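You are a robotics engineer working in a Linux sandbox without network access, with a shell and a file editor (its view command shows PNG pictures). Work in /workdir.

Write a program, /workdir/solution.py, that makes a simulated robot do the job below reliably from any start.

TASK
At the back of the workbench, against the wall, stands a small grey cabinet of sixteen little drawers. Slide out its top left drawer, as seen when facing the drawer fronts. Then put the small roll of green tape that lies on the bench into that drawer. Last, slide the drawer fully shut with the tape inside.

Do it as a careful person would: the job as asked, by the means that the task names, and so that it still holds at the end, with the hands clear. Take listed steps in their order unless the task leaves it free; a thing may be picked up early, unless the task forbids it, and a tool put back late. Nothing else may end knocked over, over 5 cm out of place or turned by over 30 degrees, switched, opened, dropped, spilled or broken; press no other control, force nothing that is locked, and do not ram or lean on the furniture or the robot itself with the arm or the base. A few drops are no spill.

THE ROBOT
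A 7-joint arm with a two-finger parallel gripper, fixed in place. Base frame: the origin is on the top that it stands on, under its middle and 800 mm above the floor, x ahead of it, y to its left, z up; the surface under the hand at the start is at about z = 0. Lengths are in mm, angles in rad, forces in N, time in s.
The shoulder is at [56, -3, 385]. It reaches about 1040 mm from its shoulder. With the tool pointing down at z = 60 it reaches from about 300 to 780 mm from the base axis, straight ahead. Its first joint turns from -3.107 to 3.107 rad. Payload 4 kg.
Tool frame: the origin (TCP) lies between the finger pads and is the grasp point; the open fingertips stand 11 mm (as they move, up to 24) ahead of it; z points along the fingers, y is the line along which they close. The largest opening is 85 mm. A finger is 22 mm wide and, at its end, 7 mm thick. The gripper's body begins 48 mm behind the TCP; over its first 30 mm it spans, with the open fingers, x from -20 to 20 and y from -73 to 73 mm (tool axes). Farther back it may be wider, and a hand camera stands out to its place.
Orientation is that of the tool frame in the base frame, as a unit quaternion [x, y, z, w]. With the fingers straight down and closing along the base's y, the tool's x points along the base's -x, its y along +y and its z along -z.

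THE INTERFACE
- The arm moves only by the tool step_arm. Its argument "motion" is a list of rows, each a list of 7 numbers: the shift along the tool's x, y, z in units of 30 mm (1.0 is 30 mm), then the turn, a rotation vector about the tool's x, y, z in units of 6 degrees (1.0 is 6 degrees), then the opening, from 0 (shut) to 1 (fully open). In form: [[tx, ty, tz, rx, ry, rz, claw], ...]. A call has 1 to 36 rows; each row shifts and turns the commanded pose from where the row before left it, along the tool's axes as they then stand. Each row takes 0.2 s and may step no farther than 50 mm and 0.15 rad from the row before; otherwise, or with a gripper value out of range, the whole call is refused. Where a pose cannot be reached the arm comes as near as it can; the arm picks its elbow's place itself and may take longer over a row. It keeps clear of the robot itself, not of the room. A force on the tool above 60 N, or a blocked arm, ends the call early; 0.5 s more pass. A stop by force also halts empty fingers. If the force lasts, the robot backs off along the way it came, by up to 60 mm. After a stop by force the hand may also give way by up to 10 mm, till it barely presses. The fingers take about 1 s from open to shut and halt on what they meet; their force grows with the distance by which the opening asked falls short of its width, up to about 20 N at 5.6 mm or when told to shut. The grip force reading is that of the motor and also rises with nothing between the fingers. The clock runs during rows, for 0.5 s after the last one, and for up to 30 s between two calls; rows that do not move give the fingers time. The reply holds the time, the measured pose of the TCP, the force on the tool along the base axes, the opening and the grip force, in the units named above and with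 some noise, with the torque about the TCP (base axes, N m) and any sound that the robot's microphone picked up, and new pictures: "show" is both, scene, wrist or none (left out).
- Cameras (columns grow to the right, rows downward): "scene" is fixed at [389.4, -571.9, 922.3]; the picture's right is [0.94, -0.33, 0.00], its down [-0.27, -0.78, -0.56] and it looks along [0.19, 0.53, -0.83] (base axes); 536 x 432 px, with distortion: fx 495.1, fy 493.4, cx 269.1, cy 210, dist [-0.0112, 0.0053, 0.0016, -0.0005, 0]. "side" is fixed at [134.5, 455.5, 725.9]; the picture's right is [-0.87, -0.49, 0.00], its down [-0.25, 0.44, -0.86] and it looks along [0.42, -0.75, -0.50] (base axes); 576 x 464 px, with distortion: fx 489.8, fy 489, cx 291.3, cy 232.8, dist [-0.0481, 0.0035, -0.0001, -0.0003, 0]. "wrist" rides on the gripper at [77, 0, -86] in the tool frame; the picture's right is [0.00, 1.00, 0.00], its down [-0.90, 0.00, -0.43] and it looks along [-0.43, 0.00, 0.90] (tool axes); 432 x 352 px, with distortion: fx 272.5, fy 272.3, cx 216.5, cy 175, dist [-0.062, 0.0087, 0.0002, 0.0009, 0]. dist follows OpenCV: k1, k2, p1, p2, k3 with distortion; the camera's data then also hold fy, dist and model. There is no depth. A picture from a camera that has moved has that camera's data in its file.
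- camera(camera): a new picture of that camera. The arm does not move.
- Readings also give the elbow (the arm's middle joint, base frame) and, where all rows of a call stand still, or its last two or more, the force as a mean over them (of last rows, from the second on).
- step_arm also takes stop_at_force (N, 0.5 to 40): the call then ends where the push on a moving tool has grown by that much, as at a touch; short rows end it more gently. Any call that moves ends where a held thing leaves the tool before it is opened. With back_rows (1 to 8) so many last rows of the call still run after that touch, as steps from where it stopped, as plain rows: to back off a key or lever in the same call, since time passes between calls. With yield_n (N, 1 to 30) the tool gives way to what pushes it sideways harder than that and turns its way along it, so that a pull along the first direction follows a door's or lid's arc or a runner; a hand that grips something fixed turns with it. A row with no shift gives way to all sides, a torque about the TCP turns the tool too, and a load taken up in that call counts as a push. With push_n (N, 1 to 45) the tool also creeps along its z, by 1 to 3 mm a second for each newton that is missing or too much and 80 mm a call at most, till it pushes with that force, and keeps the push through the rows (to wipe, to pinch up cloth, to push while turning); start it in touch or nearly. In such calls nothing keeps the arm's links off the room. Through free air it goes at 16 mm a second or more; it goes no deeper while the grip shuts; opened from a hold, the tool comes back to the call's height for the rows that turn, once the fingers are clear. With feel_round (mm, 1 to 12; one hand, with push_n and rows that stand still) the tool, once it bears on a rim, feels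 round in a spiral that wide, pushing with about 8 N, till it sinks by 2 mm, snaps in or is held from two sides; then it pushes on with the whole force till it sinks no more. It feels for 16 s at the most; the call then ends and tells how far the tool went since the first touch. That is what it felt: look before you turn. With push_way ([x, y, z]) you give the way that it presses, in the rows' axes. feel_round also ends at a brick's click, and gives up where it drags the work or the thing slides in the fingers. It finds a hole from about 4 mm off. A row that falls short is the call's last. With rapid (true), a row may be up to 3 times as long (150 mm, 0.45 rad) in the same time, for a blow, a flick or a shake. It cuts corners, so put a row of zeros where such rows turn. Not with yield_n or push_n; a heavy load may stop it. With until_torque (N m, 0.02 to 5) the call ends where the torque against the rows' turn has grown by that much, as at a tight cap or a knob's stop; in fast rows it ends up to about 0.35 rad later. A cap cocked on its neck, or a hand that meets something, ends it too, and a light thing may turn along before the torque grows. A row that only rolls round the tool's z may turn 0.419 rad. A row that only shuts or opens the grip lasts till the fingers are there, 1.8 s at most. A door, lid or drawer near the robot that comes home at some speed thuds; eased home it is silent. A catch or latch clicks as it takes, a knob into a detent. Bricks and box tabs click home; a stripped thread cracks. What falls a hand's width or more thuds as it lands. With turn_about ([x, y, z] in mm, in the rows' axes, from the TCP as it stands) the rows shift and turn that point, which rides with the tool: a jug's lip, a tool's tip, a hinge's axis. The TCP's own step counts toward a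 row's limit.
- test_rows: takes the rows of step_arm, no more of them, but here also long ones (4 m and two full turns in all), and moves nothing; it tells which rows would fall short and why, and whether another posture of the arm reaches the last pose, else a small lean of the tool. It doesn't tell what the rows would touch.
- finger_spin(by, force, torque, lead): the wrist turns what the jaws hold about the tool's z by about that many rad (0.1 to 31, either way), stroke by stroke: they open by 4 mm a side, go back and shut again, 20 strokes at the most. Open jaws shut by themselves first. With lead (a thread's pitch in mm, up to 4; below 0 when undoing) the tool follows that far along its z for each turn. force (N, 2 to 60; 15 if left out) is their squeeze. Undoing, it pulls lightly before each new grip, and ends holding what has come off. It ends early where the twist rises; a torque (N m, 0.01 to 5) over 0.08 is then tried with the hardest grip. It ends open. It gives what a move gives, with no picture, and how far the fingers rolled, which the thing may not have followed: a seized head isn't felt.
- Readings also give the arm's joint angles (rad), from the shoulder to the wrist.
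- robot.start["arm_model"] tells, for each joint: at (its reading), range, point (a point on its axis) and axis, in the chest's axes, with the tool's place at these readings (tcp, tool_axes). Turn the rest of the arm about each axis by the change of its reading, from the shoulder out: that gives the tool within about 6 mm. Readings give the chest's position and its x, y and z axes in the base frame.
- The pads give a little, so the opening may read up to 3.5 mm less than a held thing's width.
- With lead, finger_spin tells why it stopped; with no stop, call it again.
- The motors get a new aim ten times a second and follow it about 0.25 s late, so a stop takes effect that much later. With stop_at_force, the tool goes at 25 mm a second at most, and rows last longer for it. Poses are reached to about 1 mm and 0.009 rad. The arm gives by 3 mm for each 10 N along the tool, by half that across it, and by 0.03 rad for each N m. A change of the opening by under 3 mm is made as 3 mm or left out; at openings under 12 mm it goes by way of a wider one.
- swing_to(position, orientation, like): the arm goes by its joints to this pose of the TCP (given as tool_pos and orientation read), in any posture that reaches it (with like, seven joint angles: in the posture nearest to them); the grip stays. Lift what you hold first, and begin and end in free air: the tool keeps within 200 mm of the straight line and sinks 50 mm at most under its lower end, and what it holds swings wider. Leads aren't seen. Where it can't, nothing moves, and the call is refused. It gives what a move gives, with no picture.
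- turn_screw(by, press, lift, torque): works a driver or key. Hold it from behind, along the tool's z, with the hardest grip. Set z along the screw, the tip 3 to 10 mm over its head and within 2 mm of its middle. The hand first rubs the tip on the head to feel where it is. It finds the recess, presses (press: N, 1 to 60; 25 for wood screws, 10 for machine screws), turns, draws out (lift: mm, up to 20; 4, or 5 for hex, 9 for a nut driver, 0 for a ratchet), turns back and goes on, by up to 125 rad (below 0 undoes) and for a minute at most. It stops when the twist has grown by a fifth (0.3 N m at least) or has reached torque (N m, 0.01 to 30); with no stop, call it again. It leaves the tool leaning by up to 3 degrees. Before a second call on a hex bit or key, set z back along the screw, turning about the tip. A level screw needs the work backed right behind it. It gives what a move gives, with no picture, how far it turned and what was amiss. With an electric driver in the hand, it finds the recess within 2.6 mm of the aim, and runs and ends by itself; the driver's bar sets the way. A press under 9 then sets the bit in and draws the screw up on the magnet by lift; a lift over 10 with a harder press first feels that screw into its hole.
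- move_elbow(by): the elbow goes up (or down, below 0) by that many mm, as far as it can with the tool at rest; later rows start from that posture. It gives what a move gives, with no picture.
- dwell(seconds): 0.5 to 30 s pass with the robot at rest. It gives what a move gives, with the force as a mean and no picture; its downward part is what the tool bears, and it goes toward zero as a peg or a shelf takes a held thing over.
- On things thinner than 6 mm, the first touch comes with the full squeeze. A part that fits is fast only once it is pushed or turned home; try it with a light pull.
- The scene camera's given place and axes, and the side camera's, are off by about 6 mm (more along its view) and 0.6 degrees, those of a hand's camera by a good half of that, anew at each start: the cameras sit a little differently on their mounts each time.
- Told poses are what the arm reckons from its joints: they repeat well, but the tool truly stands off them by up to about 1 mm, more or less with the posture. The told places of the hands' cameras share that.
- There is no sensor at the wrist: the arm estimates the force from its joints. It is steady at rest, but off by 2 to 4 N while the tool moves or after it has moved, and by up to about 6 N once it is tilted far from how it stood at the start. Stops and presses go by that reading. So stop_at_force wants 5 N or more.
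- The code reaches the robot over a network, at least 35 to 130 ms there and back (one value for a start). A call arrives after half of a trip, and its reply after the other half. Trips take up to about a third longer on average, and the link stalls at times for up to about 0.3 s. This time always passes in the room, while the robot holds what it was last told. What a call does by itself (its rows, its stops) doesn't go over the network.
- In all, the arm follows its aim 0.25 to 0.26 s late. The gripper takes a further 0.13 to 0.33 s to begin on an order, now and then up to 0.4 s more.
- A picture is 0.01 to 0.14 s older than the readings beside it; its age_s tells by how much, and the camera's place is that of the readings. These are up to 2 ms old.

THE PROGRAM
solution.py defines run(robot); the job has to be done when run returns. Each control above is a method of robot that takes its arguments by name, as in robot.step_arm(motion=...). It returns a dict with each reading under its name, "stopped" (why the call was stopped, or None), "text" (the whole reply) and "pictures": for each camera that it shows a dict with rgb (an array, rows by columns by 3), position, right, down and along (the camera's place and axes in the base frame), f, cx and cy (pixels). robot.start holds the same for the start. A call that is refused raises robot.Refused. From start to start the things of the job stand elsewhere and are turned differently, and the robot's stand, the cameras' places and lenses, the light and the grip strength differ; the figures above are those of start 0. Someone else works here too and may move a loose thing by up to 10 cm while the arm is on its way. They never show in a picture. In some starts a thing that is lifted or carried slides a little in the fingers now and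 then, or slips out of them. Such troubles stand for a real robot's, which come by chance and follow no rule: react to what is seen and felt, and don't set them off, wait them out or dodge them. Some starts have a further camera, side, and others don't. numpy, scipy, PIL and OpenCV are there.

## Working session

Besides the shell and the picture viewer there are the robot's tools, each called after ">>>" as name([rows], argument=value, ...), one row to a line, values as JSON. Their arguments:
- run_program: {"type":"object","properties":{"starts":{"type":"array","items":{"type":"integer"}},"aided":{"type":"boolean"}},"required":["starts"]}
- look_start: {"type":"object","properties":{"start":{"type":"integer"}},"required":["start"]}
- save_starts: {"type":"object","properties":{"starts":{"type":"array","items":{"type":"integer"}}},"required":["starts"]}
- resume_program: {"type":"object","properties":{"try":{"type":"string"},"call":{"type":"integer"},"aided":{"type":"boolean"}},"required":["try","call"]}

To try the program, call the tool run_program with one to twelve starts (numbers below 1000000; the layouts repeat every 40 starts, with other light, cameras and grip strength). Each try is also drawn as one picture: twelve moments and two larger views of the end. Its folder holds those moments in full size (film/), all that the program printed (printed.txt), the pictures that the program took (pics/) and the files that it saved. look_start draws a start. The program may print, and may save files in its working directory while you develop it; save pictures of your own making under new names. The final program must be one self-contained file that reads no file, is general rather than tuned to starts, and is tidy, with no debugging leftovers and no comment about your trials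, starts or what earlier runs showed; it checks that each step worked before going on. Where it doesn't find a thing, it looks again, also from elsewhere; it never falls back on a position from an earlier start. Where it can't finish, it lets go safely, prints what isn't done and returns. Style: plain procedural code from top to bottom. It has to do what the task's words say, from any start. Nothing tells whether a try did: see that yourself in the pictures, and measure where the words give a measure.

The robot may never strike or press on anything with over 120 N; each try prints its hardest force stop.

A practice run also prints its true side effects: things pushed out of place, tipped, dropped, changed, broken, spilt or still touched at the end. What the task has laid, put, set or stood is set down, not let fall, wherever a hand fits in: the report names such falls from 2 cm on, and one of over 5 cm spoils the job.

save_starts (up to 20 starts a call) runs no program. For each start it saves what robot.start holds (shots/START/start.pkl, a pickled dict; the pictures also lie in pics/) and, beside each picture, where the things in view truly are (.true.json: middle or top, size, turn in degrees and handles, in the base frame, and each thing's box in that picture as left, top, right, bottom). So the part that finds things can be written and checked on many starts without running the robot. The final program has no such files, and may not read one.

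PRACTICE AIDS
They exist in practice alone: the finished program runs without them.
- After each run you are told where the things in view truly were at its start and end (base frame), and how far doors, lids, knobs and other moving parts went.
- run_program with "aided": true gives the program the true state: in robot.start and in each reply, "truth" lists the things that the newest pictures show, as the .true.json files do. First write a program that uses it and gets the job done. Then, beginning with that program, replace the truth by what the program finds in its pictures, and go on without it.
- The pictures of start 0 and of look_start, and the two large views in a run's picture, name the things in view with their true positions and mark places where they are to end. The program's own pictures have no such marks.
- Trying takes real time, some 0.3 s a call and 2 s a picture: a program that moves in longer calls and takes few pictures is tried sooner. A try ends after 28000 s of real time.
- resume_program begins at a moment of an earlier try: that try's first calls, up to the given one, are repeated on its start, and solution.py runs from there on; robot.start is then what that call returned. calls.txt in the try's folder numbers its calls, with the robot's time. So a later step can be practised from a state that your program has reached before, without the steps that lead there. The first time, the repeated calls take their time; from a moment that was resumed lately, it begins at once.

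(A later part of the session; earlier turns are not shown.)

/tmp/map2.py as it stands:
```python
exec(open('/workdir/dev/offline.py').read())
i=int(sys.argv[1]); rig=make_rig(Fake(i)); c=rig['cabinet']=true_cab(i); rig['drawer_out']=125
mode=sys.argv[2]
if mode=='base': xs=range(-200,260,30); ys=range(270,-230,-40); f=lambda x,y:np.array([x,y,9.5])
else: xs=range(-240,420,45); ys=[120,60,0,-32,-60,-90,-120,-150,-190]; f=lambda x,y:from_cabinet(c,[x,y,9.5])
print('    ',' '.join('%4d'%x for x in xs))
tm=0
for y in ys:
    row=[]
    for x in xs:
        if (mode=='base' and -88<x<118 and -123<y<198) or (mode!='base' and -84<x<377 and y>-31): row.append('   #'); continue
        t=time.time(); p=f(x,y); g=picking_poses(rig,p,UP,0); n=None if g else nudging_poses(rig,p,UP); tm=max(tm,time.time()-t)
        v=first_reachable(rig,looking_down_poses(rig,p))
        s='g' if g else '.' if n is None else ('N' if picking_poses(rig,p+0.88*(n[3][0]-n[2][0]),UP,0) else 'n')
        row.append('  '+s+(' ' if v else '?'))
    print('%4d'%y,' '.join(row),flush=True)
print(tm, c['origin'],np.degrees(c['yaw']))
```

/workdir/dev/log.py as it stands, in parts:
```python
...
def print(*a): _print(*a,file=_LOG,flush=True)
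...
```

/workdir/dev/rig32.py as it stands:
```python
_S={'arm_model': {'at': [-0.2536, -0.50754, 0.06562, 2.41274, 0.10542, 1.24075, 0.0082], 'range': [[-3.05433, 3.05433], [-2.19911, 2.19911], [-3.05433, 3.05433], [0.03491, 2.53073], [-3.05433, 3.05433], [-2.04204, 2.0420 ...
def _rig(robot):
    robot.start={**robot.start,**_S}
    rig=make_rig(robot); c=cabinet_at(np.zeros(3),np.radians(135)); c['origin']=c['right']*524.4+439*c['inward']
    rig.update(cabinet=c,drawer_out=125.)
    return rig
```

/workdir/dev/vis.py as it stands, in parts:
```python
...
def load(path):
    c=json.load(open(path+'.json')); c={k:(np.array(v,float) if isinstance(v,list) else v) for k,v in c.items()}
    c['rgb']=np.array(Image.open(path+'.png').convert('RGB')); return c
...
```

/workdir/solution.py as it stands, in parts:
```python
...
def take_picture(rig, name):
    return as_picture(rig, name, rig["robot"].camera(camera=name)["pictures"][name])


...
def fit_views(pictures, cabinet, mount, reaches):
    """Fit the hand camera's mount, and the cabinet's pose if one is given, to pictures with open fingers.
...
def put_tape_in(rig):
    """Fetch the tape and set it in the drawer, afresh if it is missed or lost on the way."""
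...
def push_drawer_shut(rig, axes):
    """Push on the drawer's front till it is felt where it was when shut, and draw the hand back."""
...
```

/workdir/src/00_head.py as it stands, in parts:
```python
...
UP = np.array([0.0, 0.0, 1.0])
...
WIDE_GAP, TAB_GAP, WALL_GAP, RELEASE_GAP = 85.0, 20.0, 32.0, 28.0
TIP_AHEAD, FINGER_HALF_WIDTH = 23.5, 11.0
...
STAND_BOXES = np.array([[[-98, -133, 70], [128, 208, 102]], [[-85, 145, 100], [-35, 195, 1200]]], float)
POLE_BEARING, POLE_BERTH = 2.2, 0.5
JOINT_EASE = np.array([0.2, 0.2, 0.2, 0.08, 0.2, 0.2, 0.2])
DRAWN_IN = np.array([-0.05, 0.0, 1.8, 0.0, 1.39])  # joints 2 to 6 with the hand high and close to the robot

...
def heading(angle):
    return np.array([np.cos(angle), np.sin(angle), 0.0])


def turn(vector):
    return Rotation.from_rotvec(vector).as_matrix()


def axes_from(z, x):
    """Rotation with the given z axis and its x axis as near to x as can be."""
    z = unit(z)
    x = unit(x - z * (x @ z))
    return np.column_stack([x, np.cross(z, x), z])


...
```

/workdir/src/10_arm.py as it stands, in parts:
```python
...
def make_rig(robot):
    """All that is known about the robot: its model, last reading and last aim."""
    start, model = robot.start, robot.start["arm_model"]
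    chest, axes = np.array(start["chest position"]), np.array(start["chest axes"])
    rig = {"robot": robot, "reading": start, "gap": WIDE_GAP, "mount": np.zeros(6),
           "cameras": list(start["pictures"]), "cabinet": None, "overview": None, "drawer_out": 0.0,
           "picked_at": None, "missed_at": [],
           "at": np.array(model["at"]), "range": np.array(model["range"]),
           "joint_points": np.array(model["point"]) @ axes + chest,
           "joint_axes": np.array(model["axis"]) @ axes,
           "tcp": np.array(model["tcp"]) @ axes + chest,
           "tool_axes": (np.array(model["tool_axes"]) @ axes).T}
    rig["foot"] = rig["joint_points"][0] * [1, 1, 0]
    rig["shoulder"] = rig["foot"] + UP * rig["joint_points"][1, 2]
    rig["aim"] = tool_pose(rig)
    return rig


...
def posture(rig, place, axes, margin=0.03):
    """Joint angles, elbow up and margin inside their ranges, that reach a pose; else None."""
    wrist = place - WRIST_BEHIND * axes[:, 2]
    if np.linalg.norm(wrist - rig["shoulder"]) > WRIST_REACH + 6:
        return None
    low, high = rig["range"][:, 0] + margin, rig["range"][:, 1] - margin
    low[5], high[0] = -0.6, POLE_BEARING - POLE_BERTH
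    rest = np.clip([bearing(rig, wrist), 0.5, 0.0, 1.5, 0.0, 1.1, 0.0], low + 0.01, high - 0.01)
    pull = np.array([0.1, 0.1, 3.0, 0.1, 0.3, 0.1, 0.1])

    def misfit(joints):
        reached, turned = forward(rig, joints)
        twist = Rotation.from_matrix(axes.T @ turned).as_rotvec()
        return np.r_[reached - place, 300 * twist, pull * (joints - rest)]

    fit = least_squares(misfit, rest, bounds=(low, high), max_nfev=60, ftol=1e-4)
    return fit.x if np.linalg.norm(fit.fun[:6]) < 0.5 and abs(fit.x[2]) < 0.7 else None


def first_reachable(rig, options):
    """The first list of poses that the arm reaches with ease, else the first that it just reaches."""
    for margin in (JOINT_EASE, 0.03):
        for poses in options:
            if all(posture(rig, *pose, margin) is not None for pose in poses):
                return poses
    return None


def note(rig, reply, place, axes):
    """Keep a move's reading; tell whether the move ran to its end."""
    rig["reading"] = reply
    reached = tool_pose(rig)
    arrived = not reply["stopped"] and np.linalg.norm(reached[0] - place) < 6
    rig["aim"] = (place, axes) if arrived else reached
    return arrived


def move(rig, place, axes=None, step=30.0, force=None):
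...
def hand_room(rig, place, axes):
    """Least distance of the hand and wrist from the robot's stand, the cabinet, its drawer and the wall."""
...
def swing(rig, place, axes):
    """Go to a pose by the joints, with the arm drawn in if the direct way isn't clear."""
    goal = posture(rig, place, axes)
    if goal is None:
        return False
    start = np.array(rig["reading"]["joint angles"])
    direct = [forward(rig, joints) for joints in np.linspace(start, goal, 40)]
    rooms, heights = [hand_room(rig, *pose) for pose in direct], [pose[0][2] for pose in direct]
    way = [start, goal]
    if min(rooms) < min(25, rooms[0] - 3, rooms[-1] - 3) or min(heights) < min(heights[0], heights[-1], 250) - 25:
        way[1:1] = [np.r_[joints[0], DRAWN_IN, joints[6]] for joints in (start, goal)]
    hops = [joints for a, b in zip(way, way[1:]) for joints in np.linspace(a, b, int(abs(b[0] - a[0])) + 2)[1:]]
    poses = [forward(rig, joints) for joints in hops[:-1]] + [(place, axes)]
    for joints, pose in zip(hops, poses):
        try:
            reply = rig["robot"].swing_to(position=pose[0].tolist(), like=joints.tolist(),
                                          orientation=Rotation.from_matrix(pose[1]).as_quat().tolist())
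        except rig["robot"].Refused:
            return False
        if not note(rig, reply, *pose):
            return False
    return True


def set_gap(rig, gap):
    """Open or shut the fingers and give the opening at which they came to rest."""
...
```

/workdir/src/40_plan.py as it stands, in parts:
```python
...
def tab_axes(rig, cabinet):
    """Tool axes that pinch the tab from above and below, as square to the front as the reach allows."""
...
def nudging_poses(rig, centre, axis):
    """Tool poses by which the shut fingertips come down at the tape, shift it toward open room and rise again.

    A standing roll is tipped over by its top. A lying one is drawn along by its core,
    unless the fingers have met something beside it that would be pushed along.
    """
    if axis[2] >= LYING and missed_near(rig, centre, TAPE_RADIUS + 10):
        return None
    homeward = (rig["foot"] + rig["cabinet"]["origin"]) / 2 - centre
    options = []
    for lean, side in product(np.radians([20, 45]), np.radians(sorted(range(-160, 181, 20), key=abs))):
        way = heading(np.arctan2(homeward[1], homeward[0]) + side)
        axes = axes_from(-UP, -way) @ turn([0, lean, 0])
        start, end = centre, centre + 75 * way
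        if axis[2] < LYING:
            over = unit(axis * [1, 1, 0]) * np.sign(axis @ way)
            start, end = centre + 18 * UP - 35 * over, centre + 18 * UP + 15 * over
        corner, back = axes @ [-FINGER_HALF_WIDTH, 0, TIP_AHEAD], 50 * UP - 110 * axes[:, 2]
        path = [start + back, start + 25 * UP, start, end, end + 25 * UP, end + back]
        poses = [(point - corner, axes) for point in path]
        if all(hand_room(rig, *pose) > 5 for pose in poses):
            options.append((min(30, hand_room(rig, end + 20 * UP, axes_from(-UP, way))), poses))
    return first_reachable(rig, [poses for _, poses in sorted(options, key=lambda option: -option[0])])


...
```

```bash
cd /workdir && cp -r src dev/src_clean2 && python - <<'E'
import re
p='src/10_arm.py'; s=open(p).read()
s=s.replace('''    """Joint angles, elbow up and margin inside their ranges, that reach a pose; else None."""''','''    """Joint angles, margin inside their ranges, that reach a pose with the elbow up and off the pole; else None."""''')
s=s.replace('''        return np.r_[reached - place, 300 * twist, pull * (joints - rest)]''','''        return np.r_[reached - place, 300 * twist, pull * (joints - rest), 10 * max(0, joints[0] - ELBOW_BEARING)]''')
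open(p,'w').write(s)
p='src/00_head.py'; s=open(p).read()
s=s.replace('''POLE_BEARING, POLE_BERTH = 2.2, 0.5
''','''POLE_BEARING, POLE_BERTH = 2.2, 0.5
ELBOW_BEARING = 1.35  # beyond this turn of the first joint, a raised elbow comes close to the pole
''')
open(p,'w').write(s)
E
cat > dev/t32.py <<'E'

def run(robot):
    import pickle
    rig=_rig(robot)
    set_gap(rig,WIDE_GAP)
    swing(rig,np.array([300.,200,400]),axes_from(-UP,heading(1.5)))
    rng=np.random.default_rng(1); out=[]; out2=[]
    def row(a,b,g=1): return np.r_[a[1].T@(b[0]-a[0])/30,Rotation.from_matrix(a[1].T@b[1]).as_rotvec()/np.radians(6),g].tolist()
    while len(out)<25:
        b=rng.uniform(1.45,1.9); r=rng.uniform(245,400)
        p=rig['foot']+r*heading(b)+rng.choice([160,160,200])*UP
        side=rng.choice([90,45,0,-45,-90,150,-150])
        axes=axes_from(-UP,heading(b+np.radians(side)))
        j=posture(rig,p,axes)
        if j is None or hand_room(rig,p,axes)<20: continue
        ok=swing(rig,p,axes)
        out.append((p,side,b,r,hand_room(rig,p,axes),j,ok,np.array(rig['reading']['joint angles'])))
    set_gap(rig,0)
    for c in [(132,223),(90,235),(145,150),(145,-145),(60,-160)]:
        centre=np.array([*c,9.5]); n=centre-np.clip(centre,*STAND_BOXES[0]); n=np.arctan2(n[1],n[0])
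        for lean,side in product([20,35,50],[-40,-20,0,20,40]):
            way=heading(n+np.radians(side))
            axes = axes_from(-UP, -way) @ turn([0, np.radians(lean), 0])
            start, end = centre, centre + 75 * way
            corner, back = axes @ [-FINGER_HALF_WIDTH, 0, TIP_AHEAD], 50 * UP - 110 * axes[:, 2]
            path = [start + back, start + 25 * UP, start, end, end + 25 * UP, end + back]
            poses = [(point - corner, axes) for point in path]
            rooms=[round(hand_room(rig,*q)) for q in poses]
            js=[posture(rig,*q) for q in poses]
            if any(j is None for j in js): res='no posture'
            elif not swing(rig,*poses[0]): res='refused'
            else: res=robot.test_rows(motion=[row(a,b,0) for a,b in zip(poses,poses[1:])])['text']
            out2.append((c,lean,side,rooms,js[2],res))
    pickle.dump((out,out2),open('probe.pkl','wb')); print('end')
E
cat src/*.py dev/rig32.py dev/t32.py dev/log.py > solution.py
```

```text
(no output)
```

>>> resume_program(try="019_start32", call=18, aided=true)

```text
start 32: the program ran to its end; ended at 692 s after 163 calls; force stops 0; side effects: none; picture: runs/024_start32/film.png
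truly, at the start (base frame, mm): top left small parts cabinet drawer middle [8.0, 734.0, 248.0], slid to 0.0 (shut 0.0, open 125.0); insulating tape middle [132.0, 223.0, 10.0], turned -116.0 degrees; top left small parts cabinet drawer inside top [6.0, 735.0, 231.0], turned 45.0 degrees
truly, at the end (base frame, mm): top left small parts cabinet drawer middle [96.0, 646.0, 248.0], slid to 124.7 (shut 0.0, open 125.0); insulating tape middle [132.0, 223.0, 10.0], turned -116.0 degrees; top left small parts cabinet drawer inside top [95.0, 647.0, 231.0], turned 45.0 degrees
truly, parts that move: top left small parts cabinet drawer slides from 0 (shut) to 125 (open) mm: 0 at the start, 0 to 124.7 on the way, 124.7 at the end; second left small parts cabinet drawer slides from 0 (shut) to 125 (open) mm: 0 at the start, 0 to 0 on the way, 0 at the end; top second small parts cabinet drawer slides from 0 (shut) to 125 (open) mm: 0 at the start, 0 to 0 on the way, 0 at the end; second second small parts cabinet drawer slides from 0 (shut) to 125 (open) mm: 0 at the start, 0 to 0 on the way, 0 at the end; third left small parts cabinet drawer slides from 0 (shut) to 125 (open) mm: 0 at the start, 0 to 0 on the way, 0 at the end; third second small parts cabinet drawer slides from 0 (shut) to 125 (open) mm: 0 at the start, 0 to 0 on the way, 0 at the end; top third small parts cabinet drawer slides from 0 (shut) to 125 (open) mm: 0 at the start, 0 to 0 on the way, 0 at the end; second third small parts cabinet drawer slides from 0 (shut) to 125 (open) mm: 0 at the start, 0 to 0 on the way, 0 at the end
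end
```

```bash
cd /workdir && cp dev/clean2.py solution.py && python - <<'E'
import pickle,numpy as np,glob
np.set_printoptions(precision=2,suppress=True,linewidth=200)
o,o2=pickle.load(open(sorted(glob.glob('runs/*_start32/probe.pkl'))[-1],'rb'))
print(sum(x[6] for x in o),len(o))
for x in sorted(o,key=lambda x:x[2]):
    if not x[6] or x[2]>1.8: print(x[0].round(),x[1],round(x[2],2),round(x[3]),'room',round(x[4]),x[5],x[6])
for x in o2:
    if x[5]!='no posture': print(x[0],x[1],x[2],x[3][:3],x[4][[0,3,6]] if x[4] is not None else None,'ok' if x[5].startswith('every') else x[5][18:110] or x[5])
E
```

```text
25 25
[-35. 370. 160.] -90 1.82 382 room 105 [ 1.43  0.64 -0.55  2.04  0.58  0.62 -2.12] True
[-17. 299. 160.] -45 1.82 308 room 35 [ 1.42  0.54 -0.53  2.27  0.61  0.47 -1.41] True
[-40. 367. 160.] -45 1.84 381 room 102 [ 1.43  0.65 -0.57  2.04  0.6   0.62 -1.36] True
[-26. 298. 160.] -90 1.85 311 room 34 [ 1.42  0.55 -0.57  2.26  0.64  0.49 -2.23] True
[-50. 340. 160.] -45 1.88 357 room 75 [ 1.44  0.63 -0.62  2.12  0.65  0.59 -1.43] True
(132, 223) 20 -40 [71, 7, 17] [0.94 2.25 2.76] ok
(132, 223) 20 -20 [73, 11, 20] [1.04 2.22 2.74] ok
(132, 223) 20 0 [75, 9, 14] [ 1.31  2.21 -3.02] ok
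(132, 223) 20 20 [71, -3, 1] [ 1.42  2.23 -3.02] row 1, 2 (row 1: the arm would meet the robot's body; short by 28.0 mm and 0.0 rad; another 
(132, 223) 20 40 [67, -18, -9] [ 1.54  2.28 -3.02] row 1, 2, 3 (row 1: the arm would meet the robot's body; short by 22.0 mm and 0.0 rad; anoth
(132, 223) 35 -40 [81, 8, 28] [0.92 2.   2.98] ok
(132, 223) 35 -20 [83, 11, 29] [1.08 1.94 3.02] ok
(132, 223) 35 0 [85, 11, 27] [ 1.34  1.93 -3.02] ok
(132, 223) 35 20 [81, 7, 13] [ 1.47  1.96 -3.02] ok
(132, 223) 35 40 [72, -7, -1] [ 1.61  2.03 -3.02] ok
(132, 223) 50 -40 [92, 10, 32] [0.89 1.73 3.02] ok
(132, 223) 50 -20 [95, 13, 34] [1.05 1.66 3.02] ok
(132, 223) 50 0 [21, 13, 34] [ 1.36  1.65 -3.02] ok
(132, 223) 50 20 [-7, 8, 8] [ 1.51  1.68 -3.02] ok
(132, 223) 50 40 [57, 3, 11] [ 1.67  1.77 -3.02] ok
(90, 235) 20 -40 [68, -17, -8] [1.17 2.24 2.84] row 1, 2 (row 1: the arm would meet the robot's body; short by 18.0 mm and 0.0 rad; another 
(90, 235) 20 -20 [74, -1, 2] [1.22 2.2  2.69] ok
(90, 235) 20 0 [79, 13, 15] [ 1.52  2.21 -3.02] ok
(90, 235) 20 20 [74, -3, 1] [ 1.62  2.23 -3.02] ok
(90, 235) 35 -40 [73, -5, 1] [1.16 1.98 3.02] ok
(90, 235) 35 -20 [84, 11, 14] [1.29 1.93 3.02] ok
(90, 235) 35 0 [84, 16, 28] [ 1.56  1.93 -3.02] ok
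(90, 235) 35 20 [84, 9, 13] [ 1.68  1.96 -3.02] ok
(90, 235) 50 -40 [81, 6, 14] [1.12 1.71 3.02] ok
(90, 235) 50 -20 [13, 13, 23] [1.27 1.64 3.02] ok
(90, 235) 50 0 [-7, 3, 3] [ 1.58  1.64 -3.02] refused
(145, 150) 20 20 [69, -13, -7] [0.66 2.45 2.87] ok
(145, 150) 20 40 [64, -20, -18] [0.76 2.41 2.23] row 1, 2 (row 1: the arm would meet the robot's body; short by 11.0 mm and 0.0 rad; another 
(145, 150) 35 -20 [76, -1, 4] [0.1  2.38 3.02] ok
(145, 150) 35 0 [84, 9, 19] [0.37 2.28 2.98] ok
(145, 150) 35 20 [76, -1, 4] [0.61 2.2  3.02] ok
(145, 150) 35 40 [65, -18, -5] [0.79 2.15 2.99] ok
(145, 150) 50 -40 [67, -9, 4] [-0.3   2.29  3.02] ok
(145, 150) 50 -20 [85, 7, 16] [0.04 2.16 3.02] ok
(145, 150) 50 0 [96, 11, 32] [0.32 2.03 3.02] ok
(145, 150) 50 20 [85, 7, 16] [0.56 1.94 3.02] ok
(145, 150) 50 40 [68, -9, 4] [0.77 1.88 3.02] ok
(145, -145) 20 -40 [73, 8, 12] [-1.29  2.42  2.27] ok
(145, -145) 20 -20 [76, 12, 21] [-0.87  2.43 -2.26] ok
(145, -145) 20 0 [78, 15, 21] [-0.77  2.44 -2.6 ] ok
(145, -145) 20 20 [76, 10, 17] [-0.61  2.48 -2.69] ok
(145, -145) 35 -40 [84, 9, 24] [-1.25  2.16  3.02] ok
(145, -145) 35 -20 [87, 13, 30] [-0.91  2.15 -2.95] ok
(145, -145) 35 0 [89, 17, 30] [-0.76  2.17 -3.02] ok
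(145, -145) 35 20 [87, 12, 29] [-0.53  2.23 -2.96] ok
(145, -145) 35 40 [83, 8, 15] [-0.31  2.32 -3.02] ok
(145, -145) 50 -40 [95, 11, 32] [-1.28  1.89  3.02] ok
(145, -145) 50 -20 [99, 16, 35] [-0.92  1.88 -3.02] ok
(145, -145) 50 0 [101, 20, 38] [-0.72  1.91 -3.02] ok
(145, -145) 50 20 [99, 15, 35] [-0.5   1.97 -3.02] ok
(145, -145) 50 40 [94, 10, 28] [-0.25  2.07 -3.02] ok
(60, -160) 20 -40 [68, -17, -11] [-1.97  2.49  2.54] row 2 (row 2: the arm would meet the robot's body; short by 19.0 mm and 0.0 rad; another pos
(60, -160) 20 -20 [74, -3, 1] [-1.81  2.45  2.49] ok
(60, -160) 20 0 [79, 13, 15] [-1.67  2.44  2.33] ok
(60, -160) 20 20 [74, -3, 1] [-1.33  2.46 -2.43] ok
(60, -160) 35 -40 [72, -8, -1] [-2.03  2.23  3.02] ok
(60, -160) 35 -20 [84, 9, 13] [-1.82  2.19  3.02] ok
(60, -160) 35 0 [92, 16, 28] [-1.63  2.17  3.02] ok
(60, -160) 35 20 [84, 9, 13] [-1.31  2.19 -2.98] ok
(60, -160) 35 40 [72, -8, -1] [-1.12  2.24 -3.02] ok
(60, -160) 50 -40 [75, 1, 10] [-2.08  1.98  3.02] ok
(60, -160) 50 -20 [94, 13, 25] [-1.86  1.92  3.02] ok
(60, -160) 50 0 [105, 19, 37] [-1.65  1.9   3.02] ok
(60, -160) 50 20 [94, 13, 25] [-1.29  1.92 -3.02] ok
(60, -160) 50 40 [75, 1, 10] [-1.07  1.98 -3.02] ok
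```

```bash
cd /workdir && python - <<'E'
def sub(p,a,b):
    s=open(p).read(); assert s.count(a)==1,(p,a); open(p,'w').write(s.replace(a,b))
A='src/10_arm.py'; P='src/40_plan.py'
sub(A,'''"picked_at": None, "missed_at": [],''','''"picked_at": None, "missed_at": [], "declined": [],''')
sub(A,'''def first_reachable(rig, options):
    """The first list of poses that the arm reaches with ease, else the first that it just reaches."""
''','''def declined(rig, place, axes):
    """Whether the arm has refused, or fallen short of, a pose much like this one."""
    return any(np.linalg.norm(place - other) < 20 and np.trace(axes.T @ other_axes) > 2.95
               for other, other_axes in rig["declined"])


def first_reachable(rig, options):
    """The first list of poses that the arm reaches with ease, else the first that it just reaches."""
    options = [poses for poses in options if not any(declined(rig, *pose) for pose in poses)]
''')
sub(A,'''    rig["aim"] = (place, axes) if arrived else reached
''','''    rig["aim"] = (place, axes) if arrived else reached
    if not (arrived or reply["stopped"]):
        rig["declined"].append((place, axes))
''')
sub(A,'''        except rig["robot"].Refused:
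            return False
''','''        except rig["robot"].Refused:
            rig["declined"].append((place, axes))
            return False
''')
sub(P,'''np.radians([20, 45]), np.radians(sorted''','''np.radians([20, 35, 50]), np.radians(sorted''')
sub(P,'''        path = [start + back, start + 25 * UP, start, end, end + 25 * UP, end + back]
        poses = [(point - corner, axes) for point in path]
        if all(hand_room(rig, *pose) > 5 for pose in poses):
            options.append((min(30, hand_room(rig, end + 20 * UP, axes_from(-UP, way))), poses))
''','''        path = [start + back, start + 20 * UP, start, end, end + 25 * UP, end + back]
        poses = [(point - corner, axes) for point in path]
        room = min(hand_room(rig, *pose) for pose in poses)
        if room > 5:
            options.append((min(20, room) + min(30, hand_room(rig, end + 20 * UP, axes_from(-UP, way))), poses))
''')
E
cat > dev/t32.py <<'E'

def run(robot):
    rig=_rig(robot); set_gap(rig,WIDE_GAP)
    rig["mount"]=fit_views([take_picture(rig,'wrist')],None,np.zeros(6),[25,8,3])[1]
    put_tape_in(rig); push_drawer_shut(rig,tab_axes(rig,rig['cabinet'])); print('end')
E
cat src/*.py dev/rig32.py dev/t32.py dev/log.py > solution.py
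```

```text
(no output)
```

>>> resume_program(try="019_start32", call=18, aided=true)

```text
start 32: the program ran to its end; ended at 158 s after 58 calls; force stops 0; side effects: none; picture: runs/025_start32/film.png
truly, at the start (base frame, mm): top left small parts cabinet drawer middle [8.0, 734.0, 248.0], slid to 0.0 (shut 0.0, open 125.0); insulating tape middle [132.0, 223.0, 10.0], turned -116.0 degrees; top left small parts cabinet drawer inside top [6.0, 735.0, 231.0], turned 45.0 degrees
truly, at the end (base frame, mm): top left small parts cabinet drawer middle [8.0, 734.0, 248.0], slid to -0.0 (shut 0.0, open 125.0); insulating tape middle [0.0, 740.0, 240.0], turned 121.0 degrees; top left small parts cabinet drawer inside top [6.0, 735.0, 231.0], turned 45.0 degrees; paint brush middle [170.0, 552.0, 8.0], turned 137.0 degrees; wire brush middle [99.0, 509.0, 20.0], turned 132.0 degrees; tin of touch-up primer middle [247.0, 615.0, 14.0], turned 135.0 degrees; second left small parts cabinet drawer middle [8.0, 734.0, 175.0], slid to 0.0 (shut 0.0, open 125.0); top second small parts cabinet drawer middle [76.0, 803.0, 248.0], slid to 0.0 (shut 0.0, open 125.0); second second small parts cabinet drawer middle [76.0, 803.0, 175.0], slid to 0.0 (shut 0.0, open 125.0); third left small parts cabinet drawer middle [8.0, 734.0, 102.0], slid to 0.0 (shut 0.0, open 125.0); 13 mm spanner middle [85.0, 410.0, 4.0], turned 139.0 degrees; third second small parts cabinet drawer middle [76.0, 803.0, 102.0], slid to 0.0 (shut 0.0, open 125.0); top third small parts cabinet drawer middle [145.0, 871.0, 248.0], slid to 0.0 (shut 0.0, open 125.0); second third small parts cabinet drawer middle [145.0, 871.0, 175.0], slid to 0.0 (shut 0.0, open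 125.0); cotton rag middle [357.0, 713.0, 1.0], its own corners [[515.0, 722.0, 1.0], [379.0, 867.0, 1.0], [206.0, 704.0, 1.0], [341.0, 560.0, 2.0]], 100% lying open; bottom left small parts cabinet drawer middle [8.0, 734.0, 29.0], slid to 0.0 (shut 0.0, open 125.0)
truly, parts that move: top left small parts cabinet drawer slides from 0 (shut) to 125 (open) mm: 0 at the start, 0 to 124.7 on the way, -0 at the end; second left small parts cabinet drawer slides from 0 (shut) to 125 (open) mm: 0 at the start, 0 to 0 on the way, 0 at the end; top second small parts cabinet drawer slides from 0 (shut) to 125 (open) mm: 0 at the start, 0 to 0 on the way, 0 at the end; second second small parts cabinet drawer slides from 0 (shut) to 125 (open) mm: 0 at the start, 0 to 0 on the way, 0 at the end; third left small parts cabinet drawer slides from 0 (shut) to 125 (open) mm: 0 at the start, 0 to 0 on the way, 0 at the end; third second small parts cabinet drawer slides from 0 (shut) to 125 (open) mm: 0 at the start, 0 to 0 on the way, 0 at the end; top third small parts cabinet drawer slides from 0 (shut) to 125 (open) mm: 0 at the start, 0 to 0 on the way, 0 at the end; second third small parts cabinet drawer slides from 0 (shut) to 125 (open) mm: 0 at the start, 0 to 0 on the way, 0 at the end
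end
```

```bash
cd /workdir && cp dev/clean2.py solution.py; d=$(ls -d runs/*_start32 | tail -1); echo $d; cut -c1-150 $d/log.txt | head -70
```

```text
runs/025_start32
  1 step_  t 44.7 [195.2, 540.5, 262.8] F [-0.8, 1.1, -1.9] g 85.3  
  2 picture 1 wrist
  3 step_  t 45.5 [195.2, 540.5, 262.8] F [-0.7, 1.0, -1.9] g 85.3  
  4 picture 2 scene
  5 swing  t 50.8 [283.0, 183.4, 439.6] F [-0.2, 0.8, -0.9] g 85.3 [ 0.68 -0.05 -0.01  1.8  -0.    1.39  1.27] 
  6 swing  t 53.2 [118.7, 282.5, 439.2] F [1.5, 0.7, 0.3] g 85.3 [ 1.18 -0.05 -0.17  1.8  -0.01  1.39  1.23] 
  7 swing  t 57.1 [90.8, 254.7, 160.1] F [1.6, 1.5, 0.9] g 85.3 [ 1.33  0.41 -0.15  2.44  0.22  0.29  1.15] 
  8 picture 3 wrist
resting 0.91 [132.3 220.4   9.5] [-0.  0.  1.] 0.0
  9 swing  t 63.4 [178.1, 303.5, 153.7] F [-0.6, 3.1, 0.1] g 85.3 [ 1.07  1.05 -0.12  1.41  0.02  1.55  3.01] 
  10 picture 4 wrist
resting 0.98 [132.3 220.1   9.5] [0. 0. 1.] 0.0
  11 step_  t 65.4 [178.1, 303.5, 153.7] F [-0.5, 3.0, 0.1] g 0.0  
  12 step_ 10 t 71.3 [136.9, 228.9, 53.7] F [1.7, 1.2, 0.7] g 0.0  
  13 step_ 10 t 72.7 [137.0, 229.1, 33.9] F [-0.1, 1.2, 1.7] g 0.0  
  14 step_ 10 t 76.2 [173.1, 294.5, 33.9] F [0.5, 0.6, 3.5] g 0.0  
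  15 step_  t 77.2 [173.1, 294.4, 59.3] F [1.0, 1.8, 0.0] g 0.0  
  16 step_  t 79.5 [213.8, 367.9, 154.4] F [0.8, 0.1, -1.5] g 0.0  
  17 step_  t 81.5 [214.0, 368.0, 154.1] F [0.3, 0.4, -1.6] g 85.0  
  18 picture 5 scene
  19 swing  t 86.6 [123.9, 313.4, 160.4] F [0.2, 0.7, -0.1] g 85.0 [ 1.35  0.48 -0.02  2.25  0.04  0.41  1.38] 
  20 picture 6 wrist
resting 1.0 [163.2 277.2   9.5] [-0.  0.  1.] 0.0
  21 step_  t 88.5 [170.9, 297.2, 63.4] F [0.8, 1.2, -0.1] g 32.0  
  22 picture 7 wrist
resting 0.98 [163.1 278.5   9.6] [0. 0. 1.] -0.1
  23 step_  t 89.3 [170.0, 298.6, 52.7] F [0.9, 1.5, 1.0] g 32.0  
  24 step_ 8 t 91.0 [170.0, 298.9, 29.2] F [1.6, 0.7, 1.2] g 31.7  
  25 step_  t 92.4 [170.0, 298.8, 29.1] F [1.7, 0.6, 1.2] g 16.9  
  26 step_  t 93.1 [170.0, 298.8, 29.1] F [1.7, 0.6, 1.2] g 16.9  
  27 step_  t 94.6 [170.2, 297.4, 127.8] F [0.5, -0.6, -1.4] g 0.0  stopped in row 5: the held thing left the tool; the commanded pose is now the meas
  28 step_  t 96.5 [170.2, 297.4, 127.5] F [-0.2, 0.7, -2.1] g 85.3  
  29 picture 8 scene
  30 swing  t 97.8 [120.6, 312.5, 160.0] F [-0.2, -1.1, 0.1] g 85.3 [ 1.32  0.48 -0.08  2.25  0.1   0.41  1.31] 
  31 picture 9 wrist
resting 1.0 [160.8 276.9   9.5] [-0.  0.  1.] 0.0
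  32 step_  t 99.6 [168.0, 296.9, 64.2] F [-0.7, 0.4, 0.5] g 31.7  
  33 picture 10 wrist
resting 0.99 [160.6 278.2   9.6] [0. 0. 1.] -0.1
  34 step_  t 100.4 [168.0, 298.1, 51.4] F [-1.0, 0.3, 0.3] g 31.7  
  35 step_ 8 t 102.2 [167.8, 298.4, 28.7] F [1.1, 0.4, 1.0] g 31.7  
  36 step_  t 103.7 [167.8, 298.3, 28.7] F [1.2, 0.5, 1.0] g 16.6  
  37 step_  t 104.5 [167.8, 298.3, 28.7] F [1.2, 0.3, 1.0] g 16.6  
  38 step_  t 106.6 [167.5, 296.5, 169.1] F [1.4, 0.8, -1.4] g 16.9  
  39 picture 11 wrist
held 0.82 [  1.4 -22.1  20.1] [ 0.  0. -1.]
  40 swing  t 113.9 [210.6, 529.1, 341.9] F [-0.6, 1.8, -1.5] g 16.6 [ 1.3   0.62  0.02  1.19 -0.01  1.33 -0.5 ] 
  41 step_  t 115.7 [104.8, 635.0, 340.8] F [0.7, 0.1, -1.0] g 15.8  
  42 picture 12 wrist
held 0.99 [  0.7 -22.1  25.4] [ 0.01  0.   -1.  ]
  43 step_  t 116.8 [107.1, 634.0, 347.9] F [-0.9, -0.3, -0.5] g 15.8  
  44 step_ 7 t 120.3 [106.4, 633.7, 273.1] F [-0.7, 0.5, 0.7] g 15.8  
  45 step_ 7 t 122.6 [106.1, 634.2, 265.6] F [0.1, -0.3, 0.3] g 15.8  stopped in row 7: the force on the tool changed by as much as was asked; the com
down [-0.2  0.3 -0.5] [10.2  10.12  0.    0.    0.  ] [ -1.   -66.   266.12]
  46 step_  t 123.8 [106.1, 634.2, 265.6] F [0.1, -0.2, 0.0] g 28.4  
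  47 step_  t 126.1 [106.8, 633.2, 347.5] F [0.3, 0.0, -1.1] g 28.4  
  48 step_  t 127.7 [106.8, 633.2, 347.2] F [0.3, 0.1, -0.8] g 85.0  
  49 step_  t 128.4 [106.8, 633.2, 347.2] F [0.1, 0.0, -0.8] g 85.0  
  50 picture 13 wrist
resting 0.94 [ 90.5 650.  240.4] [-0.  0.  1.] 0.1
  51 step_  t 130.2 [211.7, 528.4, 342.0] F [-0.8, 0.0, -0.4] g 85.0  
  52 swing  t 132.8 [140.0, 276.9, 439.8] F [-0.8, 0.8, -0.6] g 85.0 [ 1.22 -0.05 -0.06  1.8  -0.01  1.39 -0.49] 
  53 swing  t 138.6 [273.8, 194.1, 440.0] F [-1.2, 2.0, -0.8] g 85.0 [ 0.84 -0.06  0.1   1.8   0.01  1.39  1.24] 
  54 swing  t 143.6 [197.2, 544.3, 262.4] F [1.0, 0.0, -1.0] g 85.0 [ 0.7   1.14 -0.06  1.68 -1.5   1.54  1.24] 
  55 step_  t 145.4 [197.2, 544.3, 262.4] F [0.7, -0.1, -0.9] g 20.5  
  56 step_ 25 t 152.3 [86.2, 655.8, 262.9] F [1.1, 0.8, -0.8] g 20.5   heard: click
  57 step_ 12 t 155.6 [77.6, 664.0, 262.7] F [1.9, 0.3, -1.1] g 20.5  stopped in row 14: the force on the tool changed by as much as was asked; the co
shut at 0.85
  58 step_  t 157.9 [197.5, 544.5, 263.1] F [0.4, 0.0, -2.6] g 20.5  
end
```

View /workdir/runs/025_start32/film.png

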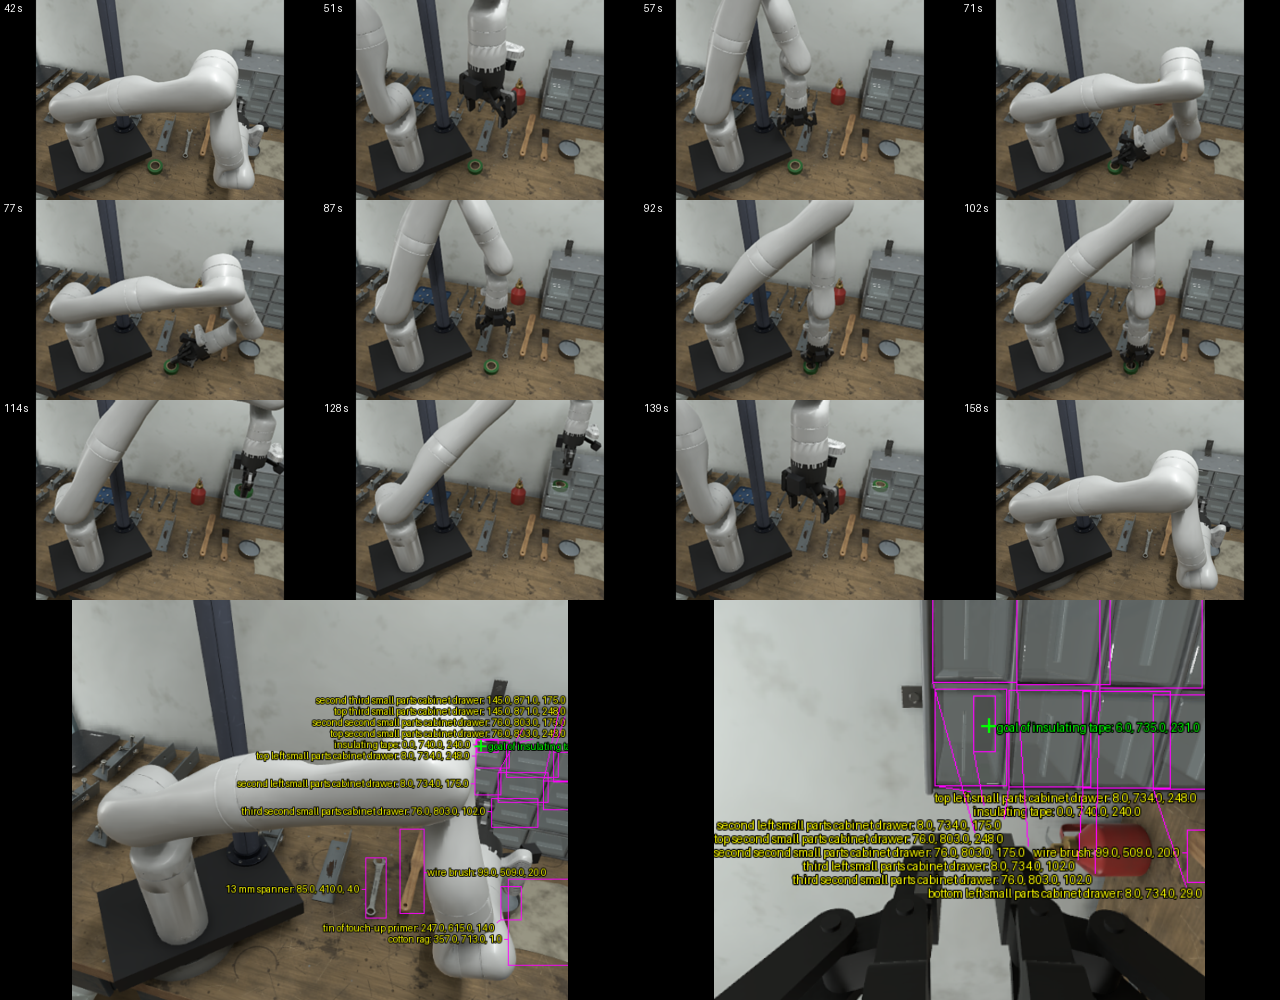

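```bash
cd /workdir && cat src/*.py | grep -v '# DEV$' > solution.py && cp solution.py dev/clean3.py && python -W ignore /tmp/lint.py; diff dev/clean2.py solution.py; sed -i 's/picking_poses(rig,p,UP,0)/picking_poses(rig,p,UP)/; s/,UP,0)/,UP)/' /tmp/map2.py; timeout 500 python /tmp/map2.py 32 base
```

```text
unused top ['run']
long [] 1037
['        print("The hand couldn\'t be drawn back:", refusal)', '        print("Done: the tape lies in the top left drawer, and the drawer is shut.")', '        print(f"Not done: {\', \'.join(to_do)} ({trouble}).")']
48a49
> ELBOW_BEARING = 1.35  # beyond this turn of the first joint, a raised elbow comes close to the pole
118c119
<            "picked_at": None, "missed_at": [],
---
>            "picked_at": None, "missed_at": [], "declined": [],
151c152
<     """Joint angles, elbow up and margin inside their ranges, that reach a pose; else None."""
---
>     """Joint angles, margin inside their ranges, that reach a pose with the elbow up and off the pole; else None."""
163c164
<         return np.r_[reached - place, 300 * twist, pull * (joints - rest)]
---
>         return np.r_[reached - place, 300 * twist, pull * (joints - rest), 10 * max(0, joints[0] - ELBOW_BEARING)]
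168a170,175
> def declined(rig, place, axes):
>     """Whether the arm has refused, or fallen short of, a pose much like this one."""
>     return any(np.linalg.norm(place - other) < 20 and np.trace(axes.T @ other_axes) > 2.95
>                for other, other_axes in rig["declined"])
> 
> 
170a178
>     options = [poses for poses in options if not any(declined(rig, *pose) for pose in poses)]
183a192,193
>     if not (arrived or reply["stopped"]):
>         rig["declined"].append((place, axes))
235a246
>             rig["declined"].append((place, axes))
675c686
<     for lean, side in product(np.radians([20, 45]), np.radians(sorted(range(-160, 181, 20), key=abs))):
---
>     for lean, side in product(np.radians([20, 35, 50]), np.radians(sorted(range(-160, 181, 20), key=abs))):
683c694
<         path = [start + back, start + 25 * UP, start, end, end + 25 * UP, end + back]
---
>         path = [start + back, start + 20 * UP, start, end, end + 25 * UP, end + back]
685,686c696,698
<         if all(hand_room(rig, *pose) > 5 for pose in poses):
<             options.append((min(30, hand_room(rig, end + 20 * UP, axes_from(-UP, way))), poses))
---
>         room = min(hand_room(rig, *pose) for pose in poses)
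>         if room > 5:
>             options.append((min(20, room) + min(30, hand_room(rig, end + 20 * UP, axes_from(-UP, way))), poses))
     -200 -170 -140 -110  -80  -50  -20   10   40   70  100  130  160  190  220  250
 270   N    g    g    g    g    g    g    g    g    g    g    g    g    g    g    g 
 230   g    g    n    N    .    .    N    N    N    N    N    N    g    g    g    g 
 190   g    N    N    .     #    #    #    #    #    #    #   N    g    g    g    g 
 150   g    g    N    N     #    #    #    #    #    #    #   .    g    g    g    g 
 110   g    g    g    N     #    #    #    #    #    #    #   N    g    g    g    g 
  70   g    g    g    N     #    #    #    #    #    #    #   N    g    g    g    g 
  30   g    g    g    .     #    #    #    #    #    #    #   N    N    g    g    g 
 -10   g    g    g    .     #    #    #    #    #    #    #   N    N    g    g    g 
 -50   g    g    g    .     #    #    #    #    #    #    #   N    N    g    g    g 
 -90   g    g    g    N     #    #    #    #    #    #    #   N    g    g    g    g 
-130   g    g    g    N    N    .    .    .    N    N    N    N    g    g    g    g 
-170   g    g    g    g    g    g    g    g    g    g    g    g    g    g    g    g 
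-210   g    g    g    g    g    g    g    g    g    g    g    g    g    g    g    g 
1.573744773864746 [ 60.39 681.23  -0.  ] 135.0
```

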